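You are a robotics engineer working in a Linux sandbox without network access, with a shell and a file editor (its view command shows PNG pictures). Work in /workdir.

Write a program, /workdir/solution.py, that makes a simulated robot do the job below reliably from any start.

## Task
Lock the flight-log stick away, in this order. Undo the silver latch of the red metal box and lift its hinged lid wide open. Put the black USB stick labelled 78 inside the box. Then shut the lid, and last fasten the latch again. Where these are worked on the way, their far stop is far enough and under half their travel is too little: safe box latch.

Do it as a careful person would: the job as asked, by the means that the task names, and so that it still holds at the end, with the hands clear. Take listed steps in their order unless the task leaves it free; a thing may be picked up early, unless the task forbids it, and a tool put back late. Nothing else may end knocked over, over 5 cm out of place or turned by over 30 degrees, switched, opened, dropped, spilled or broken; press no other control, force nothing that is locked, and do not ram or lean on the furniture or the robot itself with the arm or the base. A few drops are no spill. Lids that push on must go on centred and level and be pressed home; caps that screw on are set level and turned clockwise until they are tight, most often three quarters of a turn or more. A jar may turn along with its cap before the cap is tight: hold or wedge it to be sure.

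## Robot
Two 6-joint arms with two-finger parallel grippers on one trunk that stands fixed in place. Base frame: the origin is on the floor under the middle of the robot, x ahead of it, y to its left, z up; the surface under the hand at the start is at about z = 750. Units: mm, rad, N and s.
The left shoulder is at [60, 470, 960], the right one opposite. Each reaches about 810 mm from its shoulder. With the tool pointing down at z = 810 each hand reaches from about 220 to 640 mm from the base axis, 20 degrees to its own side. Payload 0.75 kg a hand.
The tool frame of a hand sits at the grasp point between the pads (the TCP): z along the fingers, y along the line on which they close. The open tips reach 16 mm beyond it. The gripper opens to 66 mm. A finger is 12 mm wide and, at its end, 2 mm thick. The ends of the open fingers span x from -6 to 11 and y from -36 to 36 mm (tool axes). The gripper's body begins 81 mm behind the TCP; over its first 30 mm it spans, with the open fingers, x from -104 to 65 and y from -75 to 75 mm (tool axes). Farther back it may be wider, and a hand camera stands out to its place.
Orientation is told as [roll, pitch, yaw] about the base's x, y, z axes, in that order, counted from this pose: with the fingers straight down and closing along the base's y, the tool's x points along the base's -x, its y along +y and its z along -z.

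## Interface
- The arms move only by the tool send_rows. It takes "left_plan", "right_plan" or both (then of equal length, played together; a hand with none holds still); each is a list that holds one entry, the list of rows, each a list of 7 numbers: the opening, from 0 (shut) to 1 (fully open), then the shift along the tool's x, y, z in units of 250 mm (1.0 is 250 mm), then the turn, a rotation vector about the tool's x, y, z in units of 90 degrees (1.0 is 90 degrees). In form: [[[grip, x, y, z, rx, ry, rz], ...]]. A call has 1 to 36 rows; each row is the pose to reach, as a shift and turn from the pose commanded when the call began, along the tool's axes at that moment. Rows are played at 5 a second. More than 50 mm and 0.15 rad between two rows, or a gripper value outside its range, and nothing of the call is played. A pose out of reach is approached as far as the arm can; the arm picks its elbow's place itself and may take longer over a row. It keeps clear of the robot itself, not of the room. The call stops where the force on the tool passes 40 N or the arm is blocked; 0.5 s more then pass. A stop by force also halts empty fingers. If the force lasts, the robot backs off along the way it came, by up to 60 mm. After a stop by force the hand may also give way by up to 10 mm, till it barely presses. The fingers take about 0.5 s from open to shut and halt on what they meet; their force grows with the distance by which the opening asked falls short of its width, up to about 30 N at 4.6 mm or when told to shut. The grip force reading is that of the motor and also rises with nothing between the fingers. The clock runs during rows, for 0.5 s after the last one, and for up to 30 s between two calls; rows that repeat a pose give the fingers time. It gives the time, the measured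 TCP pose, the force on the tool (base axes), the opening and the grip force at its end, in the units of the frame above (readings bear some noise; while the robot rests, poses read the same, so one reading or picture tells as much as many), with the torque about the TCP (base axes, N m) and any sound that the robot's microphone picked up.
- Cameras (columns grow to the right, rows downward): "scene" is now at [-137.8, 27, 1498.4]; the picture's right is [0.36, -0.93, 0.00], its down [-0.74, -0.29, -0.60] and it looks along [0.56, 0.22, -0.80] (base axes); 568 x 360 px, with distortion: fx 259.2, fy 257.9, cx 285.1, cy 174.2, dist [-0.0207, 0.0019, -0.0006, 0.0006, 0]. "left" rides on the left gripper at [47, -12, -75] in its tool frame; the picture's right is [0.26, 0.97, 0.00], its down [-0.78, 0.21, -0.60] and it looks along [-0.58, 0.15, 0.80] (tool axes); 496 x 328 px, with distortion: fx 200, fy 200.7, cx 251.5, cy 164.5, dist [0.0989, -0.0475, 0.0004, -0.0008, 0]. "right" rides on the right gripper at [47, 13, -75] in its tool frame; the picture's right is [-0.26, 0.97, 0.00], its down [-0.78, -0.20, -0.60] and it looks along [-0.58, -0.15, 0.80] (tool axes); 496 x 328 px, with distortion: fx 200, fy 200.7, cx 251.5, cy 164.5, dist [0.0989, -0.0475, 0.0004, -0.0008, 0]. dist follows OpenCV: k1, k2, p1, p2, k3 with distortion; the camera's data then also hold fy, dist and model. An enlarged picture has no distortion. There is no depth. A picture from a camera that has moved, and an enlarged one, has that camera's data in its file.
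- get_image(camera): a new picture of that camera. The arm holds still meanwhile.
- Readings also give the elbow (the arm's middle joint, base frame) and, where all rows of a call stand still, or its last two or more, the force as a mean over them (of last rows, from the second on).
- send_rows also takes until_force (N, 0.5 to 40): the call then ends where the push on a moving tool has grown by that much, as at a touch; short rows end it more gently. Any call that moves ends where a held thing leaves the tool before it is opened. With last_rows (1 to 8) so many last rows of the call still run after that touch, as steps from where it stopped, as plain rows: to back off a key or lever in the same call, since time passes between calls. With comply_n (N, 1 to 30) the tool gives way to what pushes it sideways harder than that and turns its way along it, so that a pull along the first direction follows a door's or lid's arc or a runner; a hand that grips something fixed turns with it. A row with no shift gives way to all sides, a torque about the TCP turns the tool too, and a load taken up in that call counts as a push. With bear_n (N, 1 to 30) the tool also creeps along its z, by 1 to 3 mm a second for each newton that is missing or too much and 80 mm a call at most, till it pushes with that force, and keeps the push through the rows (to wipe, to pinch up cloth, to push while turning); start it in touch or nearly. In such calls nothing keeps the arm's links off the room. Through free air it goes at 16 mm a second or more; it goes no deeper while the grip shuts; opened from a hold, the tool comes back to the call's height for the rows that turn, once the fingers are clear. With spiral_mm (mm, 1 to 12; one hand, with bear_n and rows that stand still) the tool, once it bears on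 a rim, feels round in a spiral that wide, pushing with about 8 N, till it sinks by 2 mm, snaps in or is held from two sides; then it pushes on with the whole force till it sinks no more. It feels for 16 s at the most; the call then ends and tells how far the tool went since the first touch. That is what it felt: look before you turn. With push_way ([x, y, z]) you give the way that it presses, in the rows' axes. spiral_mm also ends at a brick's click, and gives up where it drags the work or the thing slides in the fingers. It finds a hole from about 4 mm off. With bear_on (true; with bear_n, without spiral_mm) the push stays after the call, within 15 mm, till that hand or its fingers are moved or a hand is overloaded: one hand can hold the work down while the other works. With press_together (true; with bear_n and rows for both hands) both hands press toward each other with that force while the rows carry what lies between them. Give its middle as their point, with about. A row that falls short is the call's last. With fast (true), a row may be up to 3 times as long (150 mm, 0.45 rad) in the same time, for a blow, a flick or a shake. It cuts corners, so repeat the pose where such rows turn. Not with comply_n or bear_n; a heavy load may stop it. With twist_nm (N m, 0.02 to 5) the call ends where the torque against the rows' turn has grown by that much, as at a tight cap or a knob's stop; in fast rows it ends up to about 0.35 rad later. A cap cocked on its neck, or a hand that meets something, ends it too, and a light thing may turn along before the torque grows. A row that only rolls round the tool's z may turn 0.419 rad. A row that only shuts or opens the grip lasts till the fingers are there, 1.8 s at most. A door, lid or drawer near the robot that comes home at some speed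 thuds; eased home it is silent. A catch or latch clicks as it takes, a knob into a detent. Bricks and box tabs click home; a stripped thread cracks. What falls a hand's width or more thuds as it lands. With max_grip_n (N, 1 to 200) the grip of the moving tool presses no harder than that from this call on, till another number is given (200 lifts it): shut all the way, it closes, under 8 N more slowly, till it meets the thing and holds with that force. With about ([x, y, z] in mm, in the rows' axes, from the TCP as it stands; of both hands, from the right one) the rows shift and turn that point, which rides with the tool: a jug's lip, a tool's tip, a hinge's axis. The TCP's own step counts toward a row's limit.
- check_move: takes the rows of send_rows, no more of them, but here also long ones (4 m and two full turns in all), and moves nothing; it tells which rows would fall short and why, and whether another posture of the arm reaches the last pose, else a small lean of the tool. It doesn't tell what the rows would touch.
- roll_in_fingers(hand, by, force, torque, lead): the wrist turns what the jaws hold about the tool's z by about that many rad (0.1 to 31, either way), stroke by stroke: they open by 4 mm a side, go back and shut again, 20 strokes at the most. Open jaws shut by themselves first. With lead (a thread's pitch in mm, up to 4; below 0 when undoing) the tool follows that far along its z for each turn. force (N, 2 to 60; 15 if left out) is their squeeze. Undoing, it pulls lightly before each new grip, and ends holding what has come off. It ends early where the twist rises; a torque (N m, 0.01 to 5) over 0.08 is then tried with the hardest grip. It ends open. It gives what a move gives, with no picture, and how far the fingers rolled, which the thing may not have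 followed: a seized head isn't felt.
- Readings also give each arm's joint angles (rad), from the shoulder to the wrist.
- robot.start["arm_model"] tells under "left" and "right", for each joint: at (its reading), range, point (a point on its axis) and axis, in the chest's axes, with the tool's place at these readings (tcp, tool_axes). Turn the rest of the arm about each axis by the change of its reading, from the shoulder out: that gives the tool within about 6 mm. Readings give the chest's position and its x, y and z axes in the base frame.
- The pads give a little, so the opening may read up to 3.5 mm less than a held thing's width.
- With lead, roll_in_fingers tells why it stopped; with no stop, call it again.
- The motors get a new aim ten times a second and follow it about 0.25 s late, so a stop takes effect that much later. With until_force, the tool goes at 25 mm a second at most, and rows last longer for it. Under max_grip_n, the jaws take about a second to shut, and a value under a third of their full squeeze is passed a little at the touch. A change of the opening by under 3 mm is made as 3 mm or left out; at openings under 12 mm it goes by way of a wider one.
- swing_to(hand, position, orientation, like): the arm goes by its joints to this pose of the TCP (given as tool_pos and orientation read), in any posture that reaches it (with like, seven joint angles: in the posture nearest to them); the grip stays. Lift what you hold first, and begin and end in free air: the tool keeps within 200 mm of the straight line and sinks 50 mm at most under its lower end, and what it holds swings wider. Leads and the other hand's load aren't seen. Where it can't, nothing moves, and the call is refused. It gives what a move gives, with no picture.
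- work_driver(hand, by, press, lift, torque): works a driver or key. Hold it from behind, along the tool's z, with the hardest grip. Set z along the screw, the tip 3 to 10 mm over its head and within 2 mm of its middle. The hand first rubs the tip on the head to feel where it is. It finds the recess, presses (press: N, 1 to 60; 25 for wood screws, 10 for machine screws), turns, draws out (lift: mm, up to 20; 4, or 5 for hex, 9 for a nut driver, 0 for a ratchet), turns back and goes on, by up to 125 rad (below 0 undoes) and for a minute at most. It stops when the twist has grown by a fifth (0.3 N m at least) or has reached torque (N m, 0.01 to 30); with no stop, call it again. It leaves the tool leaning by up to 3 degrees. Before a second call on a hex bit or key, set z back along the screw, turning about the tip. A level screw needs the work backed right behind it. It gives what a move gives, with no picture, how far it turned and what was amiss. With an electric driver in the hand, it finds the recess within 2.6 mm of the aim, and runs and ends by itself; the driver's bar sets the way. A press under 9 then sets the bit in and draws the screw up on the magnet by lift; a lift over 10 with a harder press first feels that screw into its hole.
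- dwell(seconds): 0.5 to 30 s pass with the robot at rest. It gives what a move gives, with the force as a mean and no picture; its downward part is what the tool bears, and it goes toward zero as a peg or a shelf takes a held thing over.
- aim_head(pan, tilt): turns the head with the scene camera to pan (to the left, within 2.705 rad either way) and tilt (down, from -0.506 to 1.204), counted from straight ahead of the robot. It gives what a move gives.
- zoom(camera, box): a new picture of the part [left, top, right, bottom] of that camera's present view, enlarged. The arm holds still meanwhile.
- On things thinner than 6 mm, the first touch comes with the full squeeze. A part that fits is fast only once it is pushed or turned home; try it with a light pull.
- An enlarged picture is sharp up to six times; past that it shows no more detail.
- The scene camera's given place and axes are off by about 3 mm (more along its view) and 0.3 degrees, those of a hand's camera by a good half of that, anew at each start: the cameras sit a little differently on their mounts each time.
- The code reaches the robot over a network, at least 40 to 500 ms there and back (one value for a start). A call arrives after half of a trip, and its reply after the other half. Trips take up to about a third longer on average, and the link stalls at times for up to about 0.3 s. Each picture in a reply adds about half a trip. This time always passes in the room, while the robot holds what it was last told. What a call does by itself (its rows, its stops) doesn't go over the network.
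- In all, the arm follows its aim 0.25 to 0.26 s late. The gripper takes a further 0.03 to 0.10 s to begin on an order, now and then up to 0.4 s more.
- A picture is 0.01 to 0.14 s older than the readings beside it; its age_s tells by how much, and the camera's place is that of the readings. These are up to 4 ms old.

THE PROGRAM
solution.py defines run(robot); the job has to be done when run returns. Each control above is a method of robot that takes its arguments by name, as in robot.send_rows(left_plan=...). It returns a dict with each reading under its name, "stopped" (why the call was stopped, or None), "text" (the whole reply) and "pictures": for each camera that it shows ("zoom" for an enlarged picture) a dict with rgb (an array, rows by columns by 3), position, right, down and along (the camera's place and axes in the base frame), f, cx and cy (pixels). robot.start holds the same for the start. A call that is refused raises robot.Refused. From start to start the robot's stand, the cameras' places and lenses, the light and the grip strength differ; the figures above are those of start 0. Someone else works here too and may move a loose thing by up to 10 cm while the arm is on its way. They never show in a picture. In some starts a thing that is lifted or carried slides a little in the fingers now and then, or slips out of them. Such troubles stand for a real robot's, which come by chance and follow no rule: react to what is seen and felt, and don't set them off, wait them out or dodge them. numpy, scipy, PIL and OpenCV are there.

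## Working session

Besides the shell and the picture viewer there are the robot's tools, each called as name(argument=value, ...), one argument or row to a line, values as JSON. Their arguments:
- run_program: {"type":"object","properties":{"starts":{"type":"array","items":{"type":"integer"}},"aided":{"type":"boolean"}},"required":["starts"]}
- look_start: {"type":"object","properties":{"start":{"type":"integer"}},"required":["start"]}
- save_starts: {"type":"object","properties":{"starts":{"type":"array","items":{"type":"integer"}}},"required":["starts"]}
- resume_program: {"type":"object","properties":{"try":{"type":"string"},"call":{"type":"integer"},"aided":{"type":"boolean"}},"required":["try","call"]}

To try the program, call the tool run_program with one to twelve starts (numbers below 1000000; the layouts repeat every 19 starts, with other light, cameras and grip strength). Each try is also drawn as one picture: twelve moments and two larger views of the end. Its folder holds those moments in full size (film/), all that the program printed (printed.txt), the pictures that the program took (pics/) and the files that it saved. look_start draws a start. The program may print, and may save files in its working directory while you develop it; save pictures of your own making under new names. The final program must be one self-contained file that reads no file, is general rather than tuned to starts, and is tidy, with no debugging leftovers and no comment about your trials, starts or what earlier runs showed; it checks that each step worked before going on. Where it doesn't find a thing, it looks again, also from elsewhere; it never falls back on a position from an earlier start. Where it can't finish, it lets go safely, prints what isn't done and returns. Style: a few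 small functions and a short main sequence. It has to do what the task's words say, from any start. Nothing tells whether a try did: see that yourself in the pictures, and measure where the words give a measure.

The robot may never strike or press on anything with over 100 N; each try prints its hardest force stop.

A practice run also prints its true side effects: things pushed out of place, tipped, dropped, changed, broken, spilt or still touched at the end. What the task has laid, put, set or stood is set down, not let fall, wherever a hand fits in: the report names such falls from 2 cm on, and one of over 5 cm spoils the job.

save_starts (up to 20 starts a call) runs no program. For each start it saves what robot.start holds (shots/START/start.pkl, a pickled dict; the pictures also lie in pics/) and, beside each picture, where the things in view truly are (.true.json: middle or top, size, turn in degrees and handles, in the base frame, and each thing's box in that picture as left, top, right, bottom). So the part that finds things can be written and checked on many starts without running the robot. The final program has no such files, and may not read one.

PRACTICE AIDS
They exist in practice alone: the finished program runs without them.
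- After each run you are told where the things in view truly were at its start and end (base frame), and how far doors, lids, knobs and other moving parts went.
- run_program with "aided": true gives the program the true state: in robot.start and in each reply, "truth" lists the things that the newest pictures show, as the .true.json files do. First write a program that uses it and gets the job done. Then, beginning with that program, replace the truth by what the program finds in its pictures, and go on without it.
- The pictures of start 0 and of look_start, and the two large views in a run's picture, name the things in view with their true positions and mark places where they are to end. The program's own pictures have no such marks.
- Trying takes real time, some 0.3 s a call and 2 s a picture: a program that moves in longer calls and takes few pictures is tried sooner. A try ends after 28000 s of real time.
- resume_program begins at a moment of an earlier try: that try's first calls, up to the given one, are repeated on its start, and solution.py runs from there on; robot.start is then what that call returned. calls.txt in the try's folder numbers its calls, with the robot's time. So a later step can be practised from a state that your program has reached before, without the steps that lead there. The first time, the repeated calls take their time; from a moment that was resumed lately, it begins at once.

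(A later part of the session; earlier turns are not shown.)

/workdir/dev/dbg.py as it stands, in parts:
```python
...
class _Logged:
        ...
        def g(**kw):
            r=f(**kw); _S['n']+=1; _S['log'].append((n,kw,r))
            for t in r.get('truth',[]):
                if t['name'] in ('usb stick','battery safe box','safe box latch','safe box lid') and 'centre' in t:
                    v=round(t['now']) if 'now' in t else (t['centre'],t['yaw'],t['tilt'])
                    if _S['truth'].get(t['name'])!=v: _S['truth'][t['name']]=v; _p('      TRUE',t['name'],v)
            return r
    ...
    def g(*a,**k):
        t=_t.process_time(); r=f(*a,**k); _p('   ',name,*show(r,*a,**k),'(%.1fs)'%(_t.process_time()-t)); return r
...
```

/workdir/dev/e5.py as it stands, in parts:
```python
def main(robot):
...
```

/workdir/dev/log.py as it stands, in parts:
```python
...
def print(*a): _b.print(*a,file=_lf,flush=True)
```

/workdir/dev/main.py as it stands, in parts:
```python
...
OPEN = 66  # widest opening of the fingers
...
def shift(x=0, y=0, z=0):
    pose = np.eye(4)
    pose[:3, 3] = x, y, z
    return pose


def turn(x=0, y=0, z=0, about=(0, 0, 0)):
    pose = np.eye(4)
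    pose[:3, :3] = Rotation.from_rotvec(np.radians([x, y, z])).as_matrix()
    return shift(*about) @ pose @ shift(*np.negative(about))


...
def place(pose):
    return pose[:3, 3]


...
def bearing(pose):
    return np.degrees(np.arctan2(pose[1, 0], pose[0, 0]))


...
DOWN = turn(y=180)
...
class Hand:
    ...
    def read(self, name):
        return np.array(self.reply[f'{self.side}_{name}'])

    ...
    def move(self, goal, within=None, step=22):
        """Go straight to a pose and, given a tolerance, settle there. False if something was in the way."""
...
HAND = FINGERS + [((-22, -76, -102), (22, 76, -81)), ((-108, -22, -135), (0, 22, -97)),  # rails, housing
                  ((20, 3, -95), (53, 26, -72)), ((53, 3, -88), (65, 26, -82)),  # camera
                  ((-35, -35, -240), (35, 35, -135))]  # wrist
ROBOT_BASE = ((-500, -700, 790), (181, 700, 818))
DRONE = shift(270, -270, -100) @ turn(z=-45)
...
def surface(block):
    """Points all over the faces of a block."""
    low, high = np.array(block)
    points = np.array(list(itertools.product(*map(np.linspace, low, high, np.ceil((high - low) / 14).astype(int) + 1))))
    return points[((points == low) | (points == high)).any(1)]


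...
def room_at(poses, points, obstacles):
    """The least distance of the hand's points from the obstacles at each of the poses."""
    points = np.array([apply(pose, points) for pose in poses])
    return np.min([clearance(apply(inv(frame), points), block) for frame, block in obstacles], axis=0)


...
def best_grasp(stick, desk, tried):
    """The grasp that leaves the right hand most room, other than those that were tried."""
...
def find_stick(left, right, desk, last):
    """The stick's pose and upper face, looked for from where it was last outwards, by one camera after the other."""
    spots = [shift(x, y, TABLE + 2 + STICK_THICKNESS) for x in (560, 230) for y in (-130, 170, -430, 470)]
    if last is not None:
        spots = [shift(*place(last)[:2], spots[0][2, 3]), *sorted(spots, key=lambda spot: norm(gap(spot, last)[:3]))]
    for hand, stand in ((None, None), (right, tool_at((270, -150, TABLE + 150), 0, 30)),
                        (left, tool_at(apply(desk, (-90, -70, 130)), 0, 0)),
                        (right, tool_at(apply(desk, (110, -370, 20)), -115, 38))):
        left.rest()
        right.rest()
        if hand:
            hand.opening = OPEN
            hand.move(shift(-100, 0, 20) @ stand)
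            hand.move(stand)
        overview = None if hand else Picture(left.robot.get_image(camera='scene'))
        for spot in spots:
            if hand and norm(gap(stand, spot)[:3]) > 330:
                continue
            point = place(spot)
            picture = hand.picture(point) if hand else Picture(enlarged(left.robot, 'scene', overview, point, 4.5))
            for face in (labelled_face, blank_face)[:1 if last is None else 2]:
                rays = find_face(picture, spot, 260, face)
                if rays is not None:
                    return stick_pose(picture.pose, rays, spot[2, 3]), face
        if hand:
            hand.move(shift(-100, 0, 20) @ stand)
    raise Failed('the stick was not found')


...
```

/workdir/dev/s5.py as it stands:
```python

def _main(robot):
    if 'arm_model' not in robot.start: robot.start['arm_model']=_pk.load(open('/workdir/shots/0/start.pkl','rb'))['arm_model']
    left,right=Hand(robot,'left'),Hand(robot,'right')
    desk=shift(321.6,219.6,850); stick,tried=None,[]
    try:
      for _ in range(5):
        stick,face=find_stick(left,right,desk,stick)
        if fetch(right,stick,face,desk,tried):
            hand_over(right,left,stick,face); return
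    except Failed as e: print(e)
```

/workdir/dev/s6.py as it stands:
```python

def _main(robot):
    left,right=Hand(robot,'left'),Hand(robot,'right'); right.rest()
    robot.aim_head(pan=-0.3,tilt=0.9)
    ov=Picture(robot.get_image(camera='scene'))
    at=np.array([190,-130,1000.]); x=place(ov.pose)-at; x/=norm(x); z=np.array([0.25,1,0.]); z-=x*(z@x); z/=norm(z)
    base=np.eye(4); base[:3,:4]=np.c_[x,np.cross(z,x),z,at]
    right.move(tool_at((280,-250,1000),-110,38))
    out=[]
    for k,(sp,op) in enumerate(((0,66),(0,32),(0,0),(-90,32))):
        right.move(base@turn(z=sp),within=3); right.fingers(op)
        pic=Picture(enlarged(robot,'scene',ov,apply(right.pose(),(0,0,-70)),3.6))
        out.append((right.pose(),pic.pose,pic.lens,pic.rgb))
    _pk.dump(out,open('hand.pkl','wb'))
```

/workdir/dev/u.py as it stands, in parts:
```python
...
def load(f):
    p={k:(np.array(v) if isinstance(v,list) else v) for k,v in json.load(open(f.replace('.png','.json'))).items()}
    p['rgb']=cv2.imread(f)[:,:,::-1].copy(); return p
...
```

```bash
cd /workdir; sed -n 175,290p runs/037_start45/log.txt | cut -c1-200 | grep -v 'None' | head -90; python3 - <<'E'
import pickle,numpy as np
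L=pickle.load(open('/workdir/runs/037_start45/log.pkl','rb'))
for k in (156,159,160,162):
    print(k,L[k][0]); print(L[k][2]['text'][:900]); print()
print(L[0][2]['arm_model']['right']['range'])
E
```

```text
141 r 208.6 n17 [ 180. -156.  930.] e [ 1.8 -6.2 -3.7] 1.1 F [ -6 -12  -1] w 65.5 
142 r 210.3 n5 [ 276. -148.  915.] e [-1.6  1.6  0.9] 0.2 F [-12 -12  -3] w 65.5 
144     find_face lab [220.   51.2 761.   94.4] (0.7s)
147     fit [ 1.4 30.6  0. ] 0.55
147     fit [ 0.  0. -0.] 0.55
147     find_box [328.6 218.5 850.    0. ] lid 100.0 (0.1s)
147     best_grasp [238.8  31.5 756. ] in stick [-21.1 -17.2  -5. ] head 100 lean 38 (1.6s)
148 r 218.6 n15 [ 311. -249.  901.] e [1.9 1.3 1.2] 1.0 F [12  5 -2] w 65.5 
149 r 221.2 n10 [265. -70. 817.] e [ 4.4 -1.3  0.2] 0.9 F [ -6 -10   6] w 65.5 
150 r 222.3 n2 [262. -66. 817.] e [ 1.4  2.  -0.1] 0.4 F [4 5 3] w 65.5 
152     find_face lab [215.9  33.4 761.   94.4] (0.1s)
152     true_up [14.7 17.9  2.7  2.2  0.8 -0.7] (0.0s)
153 r 224.1 n2 [255. -47. 807.] e [ 0.5 -0.7  0.3] 0.2 F [3 3 4] w 65.5 
155     find_face lab [219.3  50.2 761.   94.3] (0.1s)
155     true_up [16.  18.7  3.4  1.9  1.  -0.5] (0.0s)
156 r 225.9 n2 [247. -25. 796.] e [-1.7 -1.  -1.3] 0.5 F [ -6 -10   6] w 65.5 
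158     find_face lab [219.6  51.  761.   94.4] (0.1s)
158     true_up [16.6 18.7  3.7  1.9  1.2 -0.4] (0.0s)
158     close_in 3 (0.5s)
159 r 227.4 n2 [248. -24. 796.] e [-0.5 -1.8 19.6] 8.0 F [ -5 -10   6] w 65.5 
160 r 228.2 n2 [248. -24. 796.] e [-0.4 -1.6 19.7] 8.0 F [-4 -9  6] w 65.5 
161 r 229.1 n2 [249. -24. 796.] e [-0.2 -1.4 19.7] 8.0 F [-4 -9  5] w 65.5 
162 r 230.0 n2 [249. -24. 797.] e [-0.2 -1.1 20. ] 8.1 F [-3 -8  6] w 65.5 
163 r 231.3 n2 [248. -23. 797.] e [-0.8  0.9 -0.5] 0.3 F [  9  10 -10] w 65.5 
164 r 234.4 n12 [ 305. -251.  896.] e [-3.9 -0.5 -4.4] 0.5 F [ 4  2 -8] w 65.5 
164     fetch False (2.1s)
165 r 235.7 n3 [ 304. -253.  940.] e [-0.4 -1.7  0.2] 0.4 F [ -1   1 -11] w 65.5 
166 r 239.5 n16 [ 276. -451. 1118.] e [-3.7 -1.  -1.7] 0.7 F [  1   1 -11] w 65.5 
177 r 258.2 n17 [ 182. -154.  929.] e [ 3.5 -4.3 -4.6] 1.3 F [ -6 -12  -1] w 65.5 
178 r 259.9 n5 [ 278. -148.  913.] e [-0.5  1.7 -0.8] 0.6 F [-12 -12  -2] w 65.5 
180     find_face lab [224.9  69.7 761.   94.6] (0.9s)
183     fit [ 1.4 30.6 -0. ] 0.54
183     fit [ 0.  0. -0.] 0.54
183     find_box [328.6 218.8 850.   -0. ] lid 100.0 (0.2s)
183     best_grasp [225.8  58.  756. ] in stick [-11.8   0.   -5. ] head 101 lean 42 (1.6s)
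184 r 268.3 n15 [ 308. -249.  901.] e [-0.5  0.9  0.9] 0.8 F [13  3 -3] w 65.5 
185 r 271.2 n11 [253. -45. 815.] e [ 4.1 -1.8 -0.1] 0.7 F [ -6 -11   6] w 65.5 
186 r 272.4 n2 [251. -42. 814.] e [ 1.5  1.3 -0.7] 0.4 F [2 1 4] w 65.5 
188     find_face lab [218.9  49.8 761.   94.6] (0.1s)
188     true_up [21.9 37.3  3.7  2.4  0.7 -0.6] (0.0s)
189 r 274.1 n2 [252. -22. 810.] e [ 8.8 -1.5  4.4] 0.6 F [1 1 4] w 65.5 
190 r 275.1 n2 [251. -22. 810.] e [ 8.6 -1.7  4.2] 0.5 F [1 0 4] w 65.5 
191 r 275.9 n2 [251. -22. 809.] e [ 8.5 -1.8  4. ] 0.5 F [0 0 4] w 65.5 
192 r 276.8 n2 [251. -22. 810.] e [ 8.1 -1.7  4.1] 0.5 F [0 1 3] w 65.5 
193 r 279.9 n12 [ 308. -245.  899.] e [-0.6  4.9 -0.9] 0.9 F [ -2   1 -11] w 65.5 
193     fetch False (1.8s)
194 r 281.0 n2 [ 307. -248.  940.] e [-0.7 -2.1 -0.3] 0.0 F [ -2   1 -11] w 65.5 
195 r 285.1 n17 [ 277. -450. 1118.] e [-3.1  0.1 -1.9] 0.9 F [  1   1 -10] w 65.5 
206 r 303.8 n17 [ 179. -158.  930.] e [ 0.6 -8.4 -4. ] 1.4 F [ -6 -11   0] w 65.5 
207 r 305.6 n5 [ 279. -148.  914.] e [0.5 1.9 0.1] 0.4 F [-12 -12  -2] w 65.5 
216 r 314.4 n5 [ 181. -149.  934.] e [ 3.4  0.6 -0.3] 0.4 F [10 12  0] w 65.5 
217 r 318.5 n17 [ 273. -452. 1115.] e [-7.  -2.1 -4.8] 1.1 F [ -8   1 -11] w 65.5 
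218 l 322.3 n15 [ 141.  149. 1011.] e [ 2.  -0.9 -4.9] 1.1 F [-2 14 -6] w 65.9 
219 l 323.9 n5 [238. 150. 996.] e [-0.9  0.3 -0.3] 0.2 F [-7 12 -4] w 65.9 
221     find_face lab [219.4  35.6 761.   94.7] (0.8s)
224     fit [ 0.8  6.3 -0. ] 0.46
224     fit [ 0.  0. -0.] 0.46
156 send_rows
t: 225.9
left_tool_pos: [240.2, 422.7, 1103.4]
left_orientation: [-0.012, 0.0, 0.045]
left_wrist_force: [0.9, 0.1, 0.1]
left_moment: [-0.05, -0.01, 0.03]
left_gripper_width: 35.9
left_grasp_force: 0.0
left_joint angles: [0.246, -0.559, 0.0, 1.937, 0.012, 1.759, 0.291]
left_elbow: [-45.2, 495.9, 1246.1]
right_tool_pos: [231.3, -43.8, 792.4]
right_orientation: [0.004, 0.766, -1.375]
right_wrist_force: [-6.2, -10.4, 6.5]
right_moment: [0.22, 0.21, 0.31]
right_gripper_width: 65.5
right_grasp_force: 0.1
right_joint angles: [0.974, 0.504, 0.0, 2.1, 1.676, 0.517, 0.822]
right_elbow: [170.8, -306.9, 1193.8]
right joints allow a turn about the tool's z of: [0.175, 0.0]
chest position: [-0.0, 0.0, 960.0]
chest axes: [[1.0, 0.0, 0.0], [0.0, 1.0, 0.0], [0.0, 0.0, 1.0]]
head pan, tilt: [0.099, 0.899]
stops so far: 1, the hardest at 40 N

159 send_rows
t: 227.4
left_tool_pos: [240.2, 422.7, 1103.4]
left_orientation: [-0.012, 0.0, 0.045]
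left_wrist_force: [0.9, 0.8, 0.0]
left_moment: [0.01, -0.01, 0.0]
left_gripper_width: 35.9
left_grasp_force: 0.0
left_joint angles: [0.246, -0.559, 0.0, 1.937, 0.012, 1.759, 0.291]
left_elbow: [-45.2, 495.9, 1246.1]
right_tool_pos: [231.6, -42.9, 792.5]
right_orientation: [0.005, 0.766, -1.375]
right_wrist_force: [-4.8, -10.0, 6.5]
right_moment: [0.19, 0.2, 0.26]
right_gripper_width: 65.5
right_grasp_force: 0.0
right_joint angles: [0.976, 0.504, 0.0, 2.096, 1.676, 0.515, 0.822]
right_elbow: [170.8, -306.9, 1193.8]
right hand out of reach, approached as far as the arm can: row 1 (row 1: the arm would meet the robot's body; short by 10.0 mm and 0.07 rad)
right joints allow a turn about the tool's z of: [0.175, 0.0]
chest position: [-0.0, 0.0, 960.0]
chest axes: [[1.0, 0.0, 0.0], [0.0, 1.0, 0.0], [0.0, 0.0

160 send_rows
t: 228.2
left_tool_pos: [240.2, 422.7, 1103.4]
left_orientation: [-0.012, 0.0, 0.045]
left_wrist_force: [-0.1, 0.5, 0.7]
left_moment: [-0.02, 0.0, -0.04]
left_gripper_width: 35.9
left_grasp_force: 0.0
left_joint angles: [0.246, -0.559, 0.0, 1.937, 0.012, 1.759, 0.291]
left_elbow: [-45.2, 495.9, 1246.1]
right_tool_pos: [231.7, -42.7, 792.6]
right_orientation: [0.007, 0.766, -1.375]
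right_wrist_force: [-3.9, -9.3, 5.5]
right_moment: [0.19, 0.21, 0.32]
right_gripper_width: 65.5
right_grasp_force: 0.1
right_joint angles: [0.976, 0.506, 0.0, 2.096, 1.676, 0.515, 0.822]
right_elbow: [170.8, -306.9, 1193.8]
right hand out of reach, approached as far as the arm can: row 1 (row 1: the arm would meet the robot's body; short by 10.0 mm and 0.07 rad)
right joints allow a turn about the tool's z of: [0.175, 0.0]
chest position: [-0.0, 0.0, 960.0]
chest axes: [[1.0, 0.0, 0.0], [0.0, 1.0, 0.0], [0.0, 0

162 send_rows
t: 230.0
left_tool_pos: [240.2, 422.7, 1103.4]
left_orientation: [-0.012, 0.0, 0.045]
left_wrist_force: [-0.5, 0.9, 0.6]
left_moment: [-0.02, 0.03, -0.03]
left_gripper_width: 35.9
left_grasp_force: 0.0
left_joint angles: [0.246, -0.559, 0.0, 1.937, 0.012, 1.759, 0.291]
left_elbow: [-45.2, 495.9, 1246.1]
right_tool_pos: [231.9, -42.2, 792.9]
right_orientation: [0.007, 0.768, -1.374]
right_wrist_force: [-3.3, -8.2, 5.6]
right_moment: [0.18, 0.14, 0.25]
right_gripper_width: 65.5
right_grasp_force: 0.1
right_joint angles: [0.976, 0.506, 0.0, 2.094, 1.676, 0.515, 0.822]
right_elbow: [170.8, -306.9, 1193.8]
right hand out of reach, approached as far as the arm can: row 1 (row 1: the arm would meet the robot's body; short by 10.0 mm and 0.07 rad)
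right joints allow a turn about the tool's z of: [0.175, 0.0]
chest position: [-0.0, 0.0, 960.0]
chest axes: [[1.0, 0.0, 0.0], [0.0, 1.0, 0.0], [0.0, 

[[-3.05433, 3.05433], [-1.81514, 1.22173], [0.0, 0.0], [0.03491, 3.10669], [-3.05433, 3.05433], [-1.8326, 2.19911], [-3.05433, 3.05433]]
```

```bash
cd /workdir; cat dev/ev.py; for r in 014 020 032 033 034 036; do for d in runs/${r}_*; do n=$(grep -c 'thud' $d/log.txt); c=$(grep -c 'carry False' $d/log.txt); f=$(grep -c 'fetch False' $d/log.txt); h=$(grep -c 'hand_over False' $d/log.txt); echo -n "$(basename $d):t$n c$c f$f h$h | "; done; echo; done; grep -l "robot's body" runs/03[2-7]*/log.pkl
```

```text
"""one line per stick event: who moved it, width, from->to"""
import sys,re,glob
for d in sys.argv[1:]:
    L=open(d+'/log.txt').read().split('\n'); prev=None; out=[]; lastw={'l':66,'r':66}
    for i,l in enumerate(L):
        m=re.match(r'\s*(\d+)\s+TRUE usb stick \(\[(.*?)\], (.*?), (.*?)\)',l)
        if m:
            p=[round(float(v)) for v in m[2].split(',')]+[round(float(m[3])),int(m[4])]
            mv=next((x for x in L[i:i+5] if re.match(r'\s*%s [lr] '%m[1],x)),None)
            w=float(re.search(r' w (\S+)',mv)[1]) if mv else 99
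            if prev and (w>30 or w<12) and abs(p[0]-prev[0])+abs(p[1]-prev[1])+abs(p[2]-prev[2])>8: out.append('%s:%s %s %s->%s'%(m[1],mv[4] if mv else '-','MOVED' if w>30 else 'LOST',prev,p))
            prev=p
        if 'fetch False' in l: out.append('pickF@'+l[:3].strip())
        if 'stopped' in l and 'held thing' not in l: out.append('stop@'+l[:3].strip())
        if 'thud' in l: out.append('thud@'+l[:3].strip())
    print(d.split('/')[-1],' '.join(out)[:600])
014_start17:t0 c7 f7 h0 | 
020_start13:t0 c0 f0 h0 | 020_start17:t0 c0 f0 h0 | 020_start2:t0 c0 f0 h0 | 020_start7:t1 c0 f0 h0 | 
032_start10:t0 c0 f0 h0 | 032_start14:t0 c0 f0 h0 | 032_start16:t0 c0 f0 h0 | 032_start19:t1 c0 f1 h0 | 032_start20:t0 c0 f0 h0 | 032_start3:t0 c0 f0 h0 | 032_start4:t0 c0 f0 h0 | 032_start6:t0 c0 f0 h0 | 
033_start19:t0 c0 f0 h0 | 033_start21:t0 c0 f0 h0 | 033_start22:t0 c0 f0 h0 | 033_start23:t0 c0 f0 h0 | 033_start25:t0 c0 f0 h0 | 033_start38:t0 c0 f0 h0 | 033_start41:t0 c0 f0 h0 | 033_start44:t0 c0 f0 h0 | 
034_start26:t0 c0 f0 h0 | 034_start27:t0 c0 f0 h0 | 034_start28:t0 c0 f0 h0 | 034_start29:t0 c0 f0 h0 | 034_start30:t0 c0 f0 h0 | 034_start31:t0 c0 f0 h0 | 034_start32:t0 c0 f1 h0 | 034_start33:t0 c0 f0 h0 | 034_start34:t0 c0 f3 h0 | 034_start35:t0 c0 f0 h0 | 034_start36:t1 c0 f0 h0 | 034_start37:t0 c0 f0 h0 | 
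036_start26:t0 c0 f0 h0 | 036_start27:t0 c0 f0 h1 | 036_start36:t0 c0 f0 h0 | 036_start38:t0 c0 f0 h0 | 036_start39:t0 c0 f0 h0 | 036_start40:t0 c0 f0 h0 | 
runs/037_start45/log.pkl
```

```bash
cd /workdir; python3 - <<'E'
import pickle,glob,numpy as np,sys,re
sys.path.insert(0,'dev')
from main import *
np.set_printoptions(suppress=True,precision=0,linewidth=200)
hand=np.vstack([surface(b) for b in HAND])
out=[]
for f in sorted(glob.glob('runs/03[2-7]*/log.pkl')):
    L=pickle.load(open(f,'rb'))
    for k,(n,kw,r) in enumerate(L):
        if n!='send_rows': continue
        side='left' if 'left_plan' in kw else 'right'
        ax=Rotation.from_euler('xyz',r[side+'_orientation'])
        P=shift(*r[side+'_tool_pos'])@turn(*np.degrees(ax.as_rotvec()))@DOWN
        pts=hand.copy()
        if side=='left': pts[:,1]*=-1
        c=room_at([P],pts,[(shift(),ROBOT_BASE)])[0]
        m=re.search(r"would meet the robot's body; short by ([\d.]+)",r['text'])
        if c<32 or m: out.append((round(c,1),f.split('/')[1],k,side,place(P),round(bearing(P@DOWN)+180),round(np.degrees(np.arccos(-P[2,2]))),m and m.group(1)))
out.sort(key=lambda o:o[0])
print(len(out))
seen=set()
for o in out:
    key=(o[1],round(o[0]/3),o[-1] is None)
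    if key in seen: continue
    seen.add(key); print(*o)
E
```

```text
161
-1.1 037_start45 552 right [221. -68. 794.] 113 47 5.0
-0.4 037_start45 553 right [222. -65. 793.] 113 47 None
1.6 037_start45 597 right [228. -76. 799.] 102 31 10.0
2.0 037_start45 163 right [232. -42. 793.] 102 44 None
4.5 037_start45 641 right [230. -69. 792.] 107 47 None
7.7 037_start45 230 right [233. -91. 807.] 102 32 None
10.0 037_start46 92 left [ 242. -174.  826.] 118 42 None
11.1 037_start46 93 left [ 244. -175.  826.] 118 41 None
12.4 037_start45 277 right [236. -89. 802.] 107 48 None
13.9 036_start27 143 left [ 250. -177.  821.] 121 37 None
14.7 037_start45 546 right [ 236. -108.  812.] 112 47 None
15.7 035_start32 32 left [ 263. -139.  815.] 123 36 None
16.2 037_start60 119 right [248. -26. 768.] 112 38 None
16.5 036_start27 90 left [ 252. -177.  825.] 120 38 None
16.6 037_start45 412 right [ 239. -116.  814.] 101 31 None
17.3 037_start60 121 right [250. -22. 765.] 112 38 None
18.1 037_start46 144 left [ 248. -176.  829.] 119 38 None
18.2 034_start27 93 left [ 249. -178.  829.] 120 38 None
18.9 034_start37 85 left [ 266. -164.  814.] 122 34 None
19.6 037_start46 145 left [ 250. -177.  830.] 119 38 None
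20.0 034_start37 84 left [ 268. -165.  815.] 122 35 None
20.0 036_start27 145 left [ 251. -178.  828.] 121 38 None
20.5 034_start27 94 left [ 252. -178.  829.] 120 38 None
21.2 032_start19 114 left [ 262. -147.  822.] 122 36 None
22.6 033_start38 84 left [ 253. -154.  829.] 123 34 None
24.1 037_start45 127 right [259. -77. 795.] 101 44 None
24.2 036_start26 92 left [ 251. -159.  828.] 131 36 None
24.2 036_start27 88 left [ 253. -179.  834.] 120 39 None
24.3 034_start33 85 left [ 254. -159.  827.] 129 36 None
24.5 036_start38 88 left [ 254. -158.  831.] 122 34 None
25.0 037_start57 90 left [ 270. -152.  820.] 124 34 None
25.7 037_start57 91 left [ 271. -154.  820.] 123 34 None
25.9 033_start19 85 left [ 267. -158.  824.] 122 34 None
26.0 032_start4 87 left [ 270. -169.  821.] 125 36 None
26.1 033_start25 93 left [ 257. -160.  829.] 124 35 None
26.6 036_start38 90 left [ 257. -154.  832.] 121 34 None
27.5 036_start39 88 left [ 264. -161.  824.] 124 33 None
27.5 037_start45 149 right [254. -70. 815.] 101 43 None
27.7 037_start46 89 left [ 228. -160.  856.] 117 43 None
28.2 034_start34 168 left [ 261. -156.  824.] 128 34 None
28.6 036_start39 89 left [ 264. -161.  826.] 124 33 None
28.7 037_start57 141 left [ 268. -153.  820.] 125 33 None
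29.1 034_start34 169 left [ 262. -157.  825.] 128 34 None
29.2 032_start20 91 left [ 260. -169.  829.] 125 34 None
29.3 033_start44 83 left [ 261. -166.  830.] 124 36 None
29.4 034_start26 90 left [ 254. -166.  831.] 130 34 None
29.9 033_start23 93 left [ 263. -173.  829.] 126 34 None
30.0 037_start46 88 left [ 229. -159.  858.] 117 43 None
30.1 032_start16 87 left [ 264. -148.  824.] 127 34 None
30.5 034_start31 83 left [ 255. -167.  831.] 132 36 None
30.6 032_start14 87 left [ 261. -166.  831.] 128 37 None
30.8 037_start60 122 right [262. -68. 770.] 112 38 None
30.9 037_start42 146 left [ 268. -164.  823.] 127 34 None
31.4 035_start32 29 left [ 249. -122.  845.] 122 37 None
31.6 034_start29 85 left [ 263. -160.  828.] 128 36 None
31.7 037_start60 139 left [ 267. -161.  827.] 125 35 None
31.9 032_start3 94 left [ 252. -166.  837.] 126 35 None
31.9 034_start31 84 left [ 257. -169.  831.] 132 36 None
31.9 037_start45 88 left [ 232. -139.  853.] 131 39 None
32.0 033_start23 89 left [ 265. -177.  830.] 126 35 None
32.0 037_start46 126 right [ 256. -139.  766.] 124 38 None
```

```bash
cd /workdir; cp dev/main.py dev/main_v7.py; cat > dev/t16.py <<'E'
import sys; sys.path.insert(0,'/workdir/dev')
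import main
from main import *
from multiprocessing import Pool
np.set_printoptions(suppress=True,precision=0,linewidth=200)
def f(a):
    base,desk,x,y,yaw=a
    main.ROBOT_BASE=base
    st=shift(x,y,761)@turn(z=yaw)
    try: g=best_grasp(st,shift(*desk,850),[])
    except Failed: return '   --   '
    return 'h%3.0f l%2.0f'%(bearing(g@DOWN)+180,np.degrees(np.arccos(-g[2,2])))
if __name__=='__main__':
  with Pool(4) as p:
    for base in (((-500,-700,790),(181,700,818)),((-500,-700,790),(195,700,822))):
      print(base)
      for x,y in ((216,32),(216,-60),(216,-170),(200,-100),(235,0),(260,0),(260,40)):
        print(x,y,' | '.join(p.map(f,[(base,(324,220),x,y,yaw) for yaw in (0,30,60,94,120,150)])))
E
nproc; OMP_NUM_THREADS=1 python3 dev/t16.py
```

```text
2
((-500, -700, 790), (181, 700, 818))
216 32    --    |    --    | h114 l42 | h106 l38 | h114 l42 | h114 l42
216 -60 h144 l38 | h150 l38 | h120 l42 | h142 l42 | h144 l38 | h144 l38
216 -170 h162 l38 | h162 l38 | h210 l26 | h148 l42 | h144 l38 | h150 l38
200 -100 h162 l38 | h162 l42 | h180 l26 | h154 l42 | h156 l42 | h156 l38
235 0 h120 l42 |    --    | h108 l38 | h112 l42 | h108 l42 | h108 l38
260 0    --    | h 84 l26 | h 96 l38 | h 94 l38 | h102 l42 | h 90 l42
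260 40    --    | h 84 l38 | h 84 l38 | h 82 l38 | h 84 l38 | h 90 l42
((-500, -700, 790), (195, 700, 822))
216 32    --    |    --    | h114 l42 | h112 l42 | h114 l42 | h120 l42
216 -60 h150 l38 | h150 l42 | h120 l42 | h148 l42 | h138 l42 | h144 l42
216 -170 h162 l38 | h168 l38 | h198 l26 | h154 l42 | h156 l42 | h156 l38
200 -100 h162 l42 | h168 l38 | h180 l26 | h154 l42 | h168 l42 | h168 l38
235 0 h120 l42 |    --    | h114 l42 | h106 l38 | h114 l42 | h114 l42
260 0    --    | h 90 l26 | h 90 l26 | h100 l38 | h108 l42 | h102 l42
260 40    --    | h 90 l38 | h 90 l38 | h 88 l38 | h 96 l38 | h 90 l38
```

```bash
cd /workdir; python3 - <<'E'
s=open('dev/main.py').read()
s=s.replace("ROBOT_BASE = ((-500, -700, 790), (181, 700, 818))","ROBOT_BASE = ((-500, -700, 790), (195, 700, 822))")
s=s.replace("""        if hand:
            hand.opening = OPEN
            hand.move(shift(-100, 0, 20) @ stand)
""","""        if hand is right:
            right.error[:3] = 0  # this shift goes with the former sighting of the stick
        if hand:
            hand.opening = OPEN
            hand.move(shift(-100, 0, 20) @ stand)
""")
open('dev/main.py','w').write(s)
E
diff dev/main.py dev/main_v7.py; sed 's/321.6,219.6/328.6,218.7/' dev/s5.py > dev/s6.py; cat dev/main.py dev/dbg.py dev/s6.py > solution.py
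```

```text
457c457
< ROBOT_BASE = ((-500, -700, 790), (195, 700, 822))
---
> ROBOT_BASE = ((-500, -700, 790), (181, 700, 818))
674,675d673
<         if hand is right:
<             right.error[:3] = 0  # this shift goes with the former sighting of the stick
```

resume_program(
  try="037_start45",
  call=130,
  aided=true,
)

```text
start 45: the program ran to its end; ended at 444 s after 173 calls; force stops 1, the hardest at 40 N; side effects: none; picture: runs/038_start45/film.png
truly, at the start (base frame, mm): safe box latch middle [227.0, 130.0, 861.0], turned to 0.0 degrees (shut 0.0, open 90.0); safe box lid middle [318.0, 220.0, 853.0], turned to -0.0 degrees (shut 0.0, open 100.0); usb stick middle [544.0, -105.0, 758.0], turned -4.0 degrees; battery safe box middle [309.0, 220.0, 802.0], turned -90.0 degrees; aisle side propeller middle [551.0, -490.0, 870.0], turned -90.0 degrees; propeller nut middle [359.0, -3.0, 907.0], turned -90.0 degrees; aisle side small motor middle [557.0, -506.0, 857.0], turned to 0.0 degrees (shut 0.0, open 360.0); aisle side heavy motor middle [359.0, -3.0, 860.0], turned to -0.0 degrees (shut 0.0, open 360.0)
truly, at the end (base frame, mm): safe box latch middle [221.0, 126.0, 861.0], turned to 90.0 degrees (shut 0.0, open 90.0); safe box lid middle [427.0, 220.0, 938.0], turned to 100.0 degrees (shut 0.0, open 100.0); usb stick middle [211.0, 48.0, 755.0], turned 6.0 degrees; battery safe box top [320.0, 221.0, 753.0], turned -90.0 degrees; aisle side heavy motor middle [359.0, -3.0, 860.0], turned to -0.0 degrees (shut 0.0, open 360.0); video receiver middle [638.0, -228.0, 793.0], turned -89.0 degrees; marker sheet middle [617.0, -337.0, 753.0], its own corners [[577.0, -160.0, 753.0], [463.0, -434.0, 753.0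], [657.0, -515.0, 753.0], [771.0, -240.0, 754.0]], 100% lying open; phone middle [630.0, -376.0, 828.0], turned -93.0 degrees; aisle side small motor middle [557.0, -506.0, 857.0], turned to 0.0 degrees (shut 0.0, open 360.0); aisle side propeller middle [551.0, -490.0, 870.0], turned -90.0 degrees; inner whip aerial middle [662.0, -269.0, 875.0], turned to -0.0 degrees (shut 0.0, open 75.0); outer whip aerial middle [661.0, -192.0, 877.0], turned to -0.0 degrees (shut 0.0, open 75.0); battery safe box middle [310.0, 221.0, 802.0], turned -90.0 degrees; inner heavy motor middle [735.0, -336.0, 864.0], turned to -0.0 degrees (shut 0.0, open 360.0); desk mat middle [684.0, -428.0, 751.0], turned -88.0 degrees; microfibre cloth middle [303.0, 648.0, 753.0], its own corners [[189.0, 744.0, 753.0], [204.0, 540.0, 753.0], [410.0, 555.0, 753.0], [394.0, 759.0, 754.0]], 100% lying open
truly, parts that move: safe box latch turns from 0 (shut) to 90 (open) degrees: 0 at the start, 0 to 90 on the way, 90 at the end; safe box lid turns from 0 (shut) to 100 (open) degrees: -0 at the start, -0 to 100 on the way, 100 at the end; aisle side small motor turns from 0 (shut) to 360 (open) degrees: 0 at the start, 0 to 0 on the way, 0 at the end; aisle side heavy motor turns from 0 (shut) to 360 (open) degrees: -0 at the start, -0 to -0 on the way, -0 at the end; outer heavy motor turns from 0 (shut) to 360 (open) degrees: -0 at the start, -0 to -0 on the way, -0 at the end; inner whip aerial turns from 0 (shut) to 75 (open) degrees: -0 at the start, -0 to -0 on the way, -0 at the end; outer whip aerial turns from 0 (shut) to 75 (open) degrees: -0 at the start, -0 to -0 on the way, -0 at the end; inner heavy motor turns from 0 (shut) to 360 (open) degrees: -0 at the start, -0 to -0 on the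 way, -0 at the end
```

```bash
cd /workdir; cat runs/038_start45/printed.txt; grep -v 'None (' runs/038_start45/log.txt | cut -c1-190 | head -90
```

```text
  1       TRUE safe box latch 90
  1       TRUE safe box lid 100
  1       TRUE usb stick ([208.0, 41.0, 755.0], 5.0, 90)
  1       TRUE battery safe box ([310.0, 221.0, 802.0], -90.0, 0)
 10 r 202.1 n17 [ 178. -157.  935.] e [ 0.4 -6.7  1.5] 1.9 F [ -7 -12   0] w 65.5 
 11 r 203.8 n5 [ 276. -148.  915.] e [-1.9  1.6  1.2] 0.7 F [-13 -12  -3] w 65.5 
 18 r 209.3 n5 [ 182. -150.  933.] e [ 3.8 -0.4 -1.2] 0.7 F [11 13  0] w 65.5 
 19 r 213.4 n17 [ 275. -452. 1114.] e [-5.3 -1.7 -5.5] 1.0 F [  0   1 -10] w 65.5 
 20 l 216.9 n14 [ 140.  151. 1015.] e [ 1.3  2.4 -1. ] 0.6 F [-3 12 -4] w 65.9 
 21 l 218.6 n5 [239. 147. 995.] e [ 0.1 -1.9 -0.8] 0.4 F [-7 12 -3] w 65.9 
 23     find_face lab [223.2  35.6 761.   97.5] (0.7s)
 23     best_grasp [241.7  22.8 756. ] in stick [-15.1 -16.6  -5. ] head 104 lean 38 (1.4s)
 24 r 225.2 n16 [ 313. -254.  900.] e [ 4.5 -2.3  0.5] 1.1 F [3 0 6] w 65.5 
 25 r 228.0 n10 [266. -76. 817.] e [-0.1  0.7 -1.1] 0.3 F [ -7 -10   5] w 65.5 
 27     find_face lab [209.7  21.9 761.   94. ] (0.1s)
 27     true_up [21.8  5.6  2.7  2.5  0.5  2. ] (0.0s)
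 28 r 229.7 n2 [263. -54. 810.] e [2.6 0.3 2.1] 0.4 F [3 2 5] w 65.5 
 29 r 230.8 n2 [259. -54. 806.] e [-1.   0.5 -1.9] 0.3 F [1 1 3] w 65.5 
 31     find_face lab [222.6  37.6 761.   97.1] (0.1s)
 31     true_up [22.8  5.4 -0.6  3.   1.5  2.2] (0.0s)
 32 r 232.4 n2 [255. -33. 797.] e [ 0.1 -1.  -0.5] 0.3 F [ -6 -12   4] w 65.5 
 34     find_face lab [224.3  36.5 761.   97.5] (0.1s)
 34     true_up [21.4  4.3 -0.6  3.2  1.1  2. ] (0.0s)
 34     close_in 3 (0.5s)
 35 r 234.1 n3 [254. -32. 787.] e [-0.1 -1.3 10.6] 4.3 F [ -6 -12   5] w 65.5 
 36 r 235.0 n2 [254. -32. 787.] e [-0.  -1.1 10.7] 4.2 F [ -5 -12   5] w 65.5 
 37 r 235.9 n2 [255. -31. 787.] e [ 0.2 -0.8 10.8] 4.3 F [ -5 -10   6] w 65.5 
 38 r 236.8 n2 [255. -31. 787.] e [ 0.1 -0.8 10.8] 4.3 F [-5 -9  6] w 65.5 
 39 r 237.9 n2 [255. -31. 798.] e [0.  1.2 0.6] 0.6 F [ 7 12 -9] w 65.5 
 40 r 240.9 n12 [ 307. -253.  893.] e [-1.7 -2.1 -6.5] 0.5 F [10  6 -6] w 65.5 
 40     fetch False (1.9s)
 41 l 244.4 n14 [ 248.  423. 1118.] e [-1.8  3.4 -1.7] 0.8 F [  2  -1 -10] w 65.9 
 42 r 245.7 n3 [ 306. -255.  940.] e [-0.3 -0.5 -0.1] 0.2 F [ -1   1 -10] w 65.5 
 43 r 249.6 n16 [ 277. -449. 1117.] e [-2.5  0.7 -2.9] 0.5 F [  1   1 -10] w 65.5 
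 54 r 267.7 n17 [ 184. -154.  930.] e [ 5.5 -3.7 -3.4] 1.1 F [ -7 -12   0] w 65.5 
 55 r 269.3 n5 [ 276. -149.  914.] e [-2.1  1.   0.2] 0.7 F [-13 -12  -2] w 65.5 
 57     find_face lab [200.1  51.9 761.   97.3] (0.7s)
 57     best_grasp [216.7  38.2 756. ] in stick [-15.6 -14.8  -5. ] head 115 lean 42 (1.4s)
 58 r 275.0 n12 [ 310. -250.  902.] e [1.3 1.2 1.8] 1.2 F [14  5 -4] w 65.5 
 59 r 277.8 n10 [259. -59. 814.] e [ 5.4 -1.1 -1.8] 0.7 F [ -7 -10   6] w 65.5 
 60 r 278.9 n2 [255. -57. 817.] e [1.2 1.3 1. ] 0.4 F [10 10 -9] w 65.5 
 62     find_face lab [202.7  32.1 761.   97.5] (0.1s)
 62     true_up [-1.8 20.   3.   2.2  1.   2.2] (0.0s)
 63 r 280.5 n2 [247. -36. 806.] e [-0.9 -0.2 -0. ] 0.3 F [4 2 5] w 65.5 
 65     find_face lab [199.3  51.  761.   97.4] (0.1s)
 65     true_up [-0.2 20.7  4.1  1.8  1.3  2.4] (0.0s)
 66 r 282.3 n2 [241. -13. 795.] e [-0.3  0.8 -1. ] 0.3 F [ -7 -11   7] w 65.5 
 68     find_face lab [200.8  52.  761.   97.3] (0.1s)
 68     true_up [-1.  20.   4.8  1.8  0.9  2.3] (0.0s)
 68     close_in 3 (0.5s)
 69 r 284.2 n3 [240. -13. 777.] e [-0.3 -1.1  0.9] 0.4 F [ -8 -12   6] w 65.5 
 70 r 286.1 n8 [229.  14. 771.] e [  7.5 -14.8   3.2] 0.2 F [ -6 -12   6] w 65.5 
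 71 r 287.4 n3 [230.  14. 771.] e [ 0.8  0.2 -0.1] 0.3 F [ -8 -12   6] w 65.5 
 72 r 289.0 n5 [249. -24. 780.] e [-0.1  2.3  1. ] 0.5 F [  7  12 -10] w 65.5 
 73 r 292.1 n12 [ 303. -255.  892.] e [-5.6 -3.5 -7.9] 0.8 F [-2  1 -9] w 65.5 
 73     fetch False (1.9s)
 74 r 293.4 n3 [ 304. -255.  941.] e [ 1.  -0.5  1.4] 0.5 F [ -2   0 -11] w 65.5 
 75 r 296.9 n14 [ 276. -450. 1117.] e [-3.9 -0.1 -3. ] 0.5 F [  0   1 -10] w 65.5 
 86 r 316.0 n18 [ 182. -154.  929.] e [ 4.1 -3.6 -4.7] 1.3 F [ -8 -12   0] w 65.5 
 87 r 317.6 n5 [ 276. -150.  914.] e [-1.9  0.2  0.2] 0.7 F [-13 -12  -1] w 65.5 
 89     find_face lab [201.3  43.2 761.   97.3] (0.7s)
 89     best_grasp [218.   29.5 756. ] in stick [-15.6 -14.8  -5. ] head 115 lean 38 (1.5s)
 90 r 323.4 n12 [ 310. -251.  902.] e [1.6 0.7 1.6] 1.0 F [14  5 -2] w 65.5 
 91 r 326.1 n10 [258. -67. 817.] e [ 3.5 -1.7 -0.1] 0.5 F [ -8 -10   5] w 65.5 
 92 r 327.2 n2 [256. -64. 817.] e [0.8 2.2 0.5] 0.5 F [5 2 4] w 65.5 
 94     find_face lab [203.4  29.1 761.   97.2] (0.1s)
 94     true_up [-0.4 11.3  2.7  2.   1.   2.3] (0.0s)
 95 r 328.9 n2 [249. -44. 806.] e [ 0.4 -0.2 -1.1] 0.4 F [ -8 -10   5] w 65.5 
 97     find_face lab [201.2  43.2 761.   97.3] (0.1s)
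 97     true_up [ 0.  11.4  2.8  1.9  1.2  2.4] (0.0s)
 98 r 330.7 n2 [241. -22. 797.] e [-0.8 -0.2 -0.5] 0.3 F [ -7 -11   6] w 65.5 
100     find_face lab [202.4  43.6 761.   97.2] (0.1s)
100     true_up [-1.2 10.4  3.5  2.   0.7  2.2] (0.0s)
100     close_in 3 (0.5s)
101 r 332.6 n3 [242. -18. 778.] e [1.  1.8 1.6] 0.7 F [ -6 -11   6] w 65.5 
102 r 334.7 n8 [228.   8. 769.] e [  5.6 -12.3   0.5] 0.4 F [ -7 -13   6] w 65.5 
103 r 336.0 n3 [228.   9. 769.] e [0.2 0.4 0.2] 0.1 F [ -5 -11   6] w 65.5 
104 r 337.7 n5 [248. -31. 777.] e [ 0.8  0.9 -0.1] 0.5 F [ 7 12 -9] w 65.5 
105 r 341.0 n12 [ 304. -253.  894.] e [-4.4 -1.7 -5.7] 1.3 F [-1  1 -9] w 65.5 
105     fetch False (2.0s)
106 r 342.3 n3 [ 305. -254.  941.] e [ 0.5 -1.3  1.5] 0.8 F [ -2   1 -11] w 65.5 
107 r 345.8 n14 [ 275. -451. 1116.] e [-5.4 -0.9 -3.9] 0.5 F [  0   1 -10] w 65.5 
118 r 364.1 n17 [ 182. -155.  930.] e [ 3.8 -5.4 -4.2] 1.3 F [ -7 -12   0] w 65.5 
119 r 365.8 n5 [ 278. -148.  915.] e [0.  2.5 0.8] 0.8 F [-13 -12  -2] w 65.5 
121     find_face lab [202.8  43.9 761.   97.2] (0.8s)
121     best_grasp [219.4  30.2 756. ] in stick [-15.6 -14.8  -5. ] head 115 lean 26 (1.5s)
122 r 371.6 n12 [ 310. -250.  900.] e [0.9 1.1 0.3] 1.2 F [13  8 -2] w 65.5 
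123 r 374.5 n10 [260. -65. 818.] e [ 5.  -2.  -0.8] 0.8 F [ -7 -11   5] w 65.5 
124 r 375.6 n2 [256. -60. 820.] e [1.4 3.  1.2] 0.9 F [11 12 -6] w 65.5 
125 r 376.7 n2 [253. -62. 819.] e [-1.7  0.5  0.6] 0.3 F [ 6 10 -8] w 65.5 
```

```bash
cd /workdir; cat dev/main.py dev/dbg.py > solution.py
```

```text
(no output)
```

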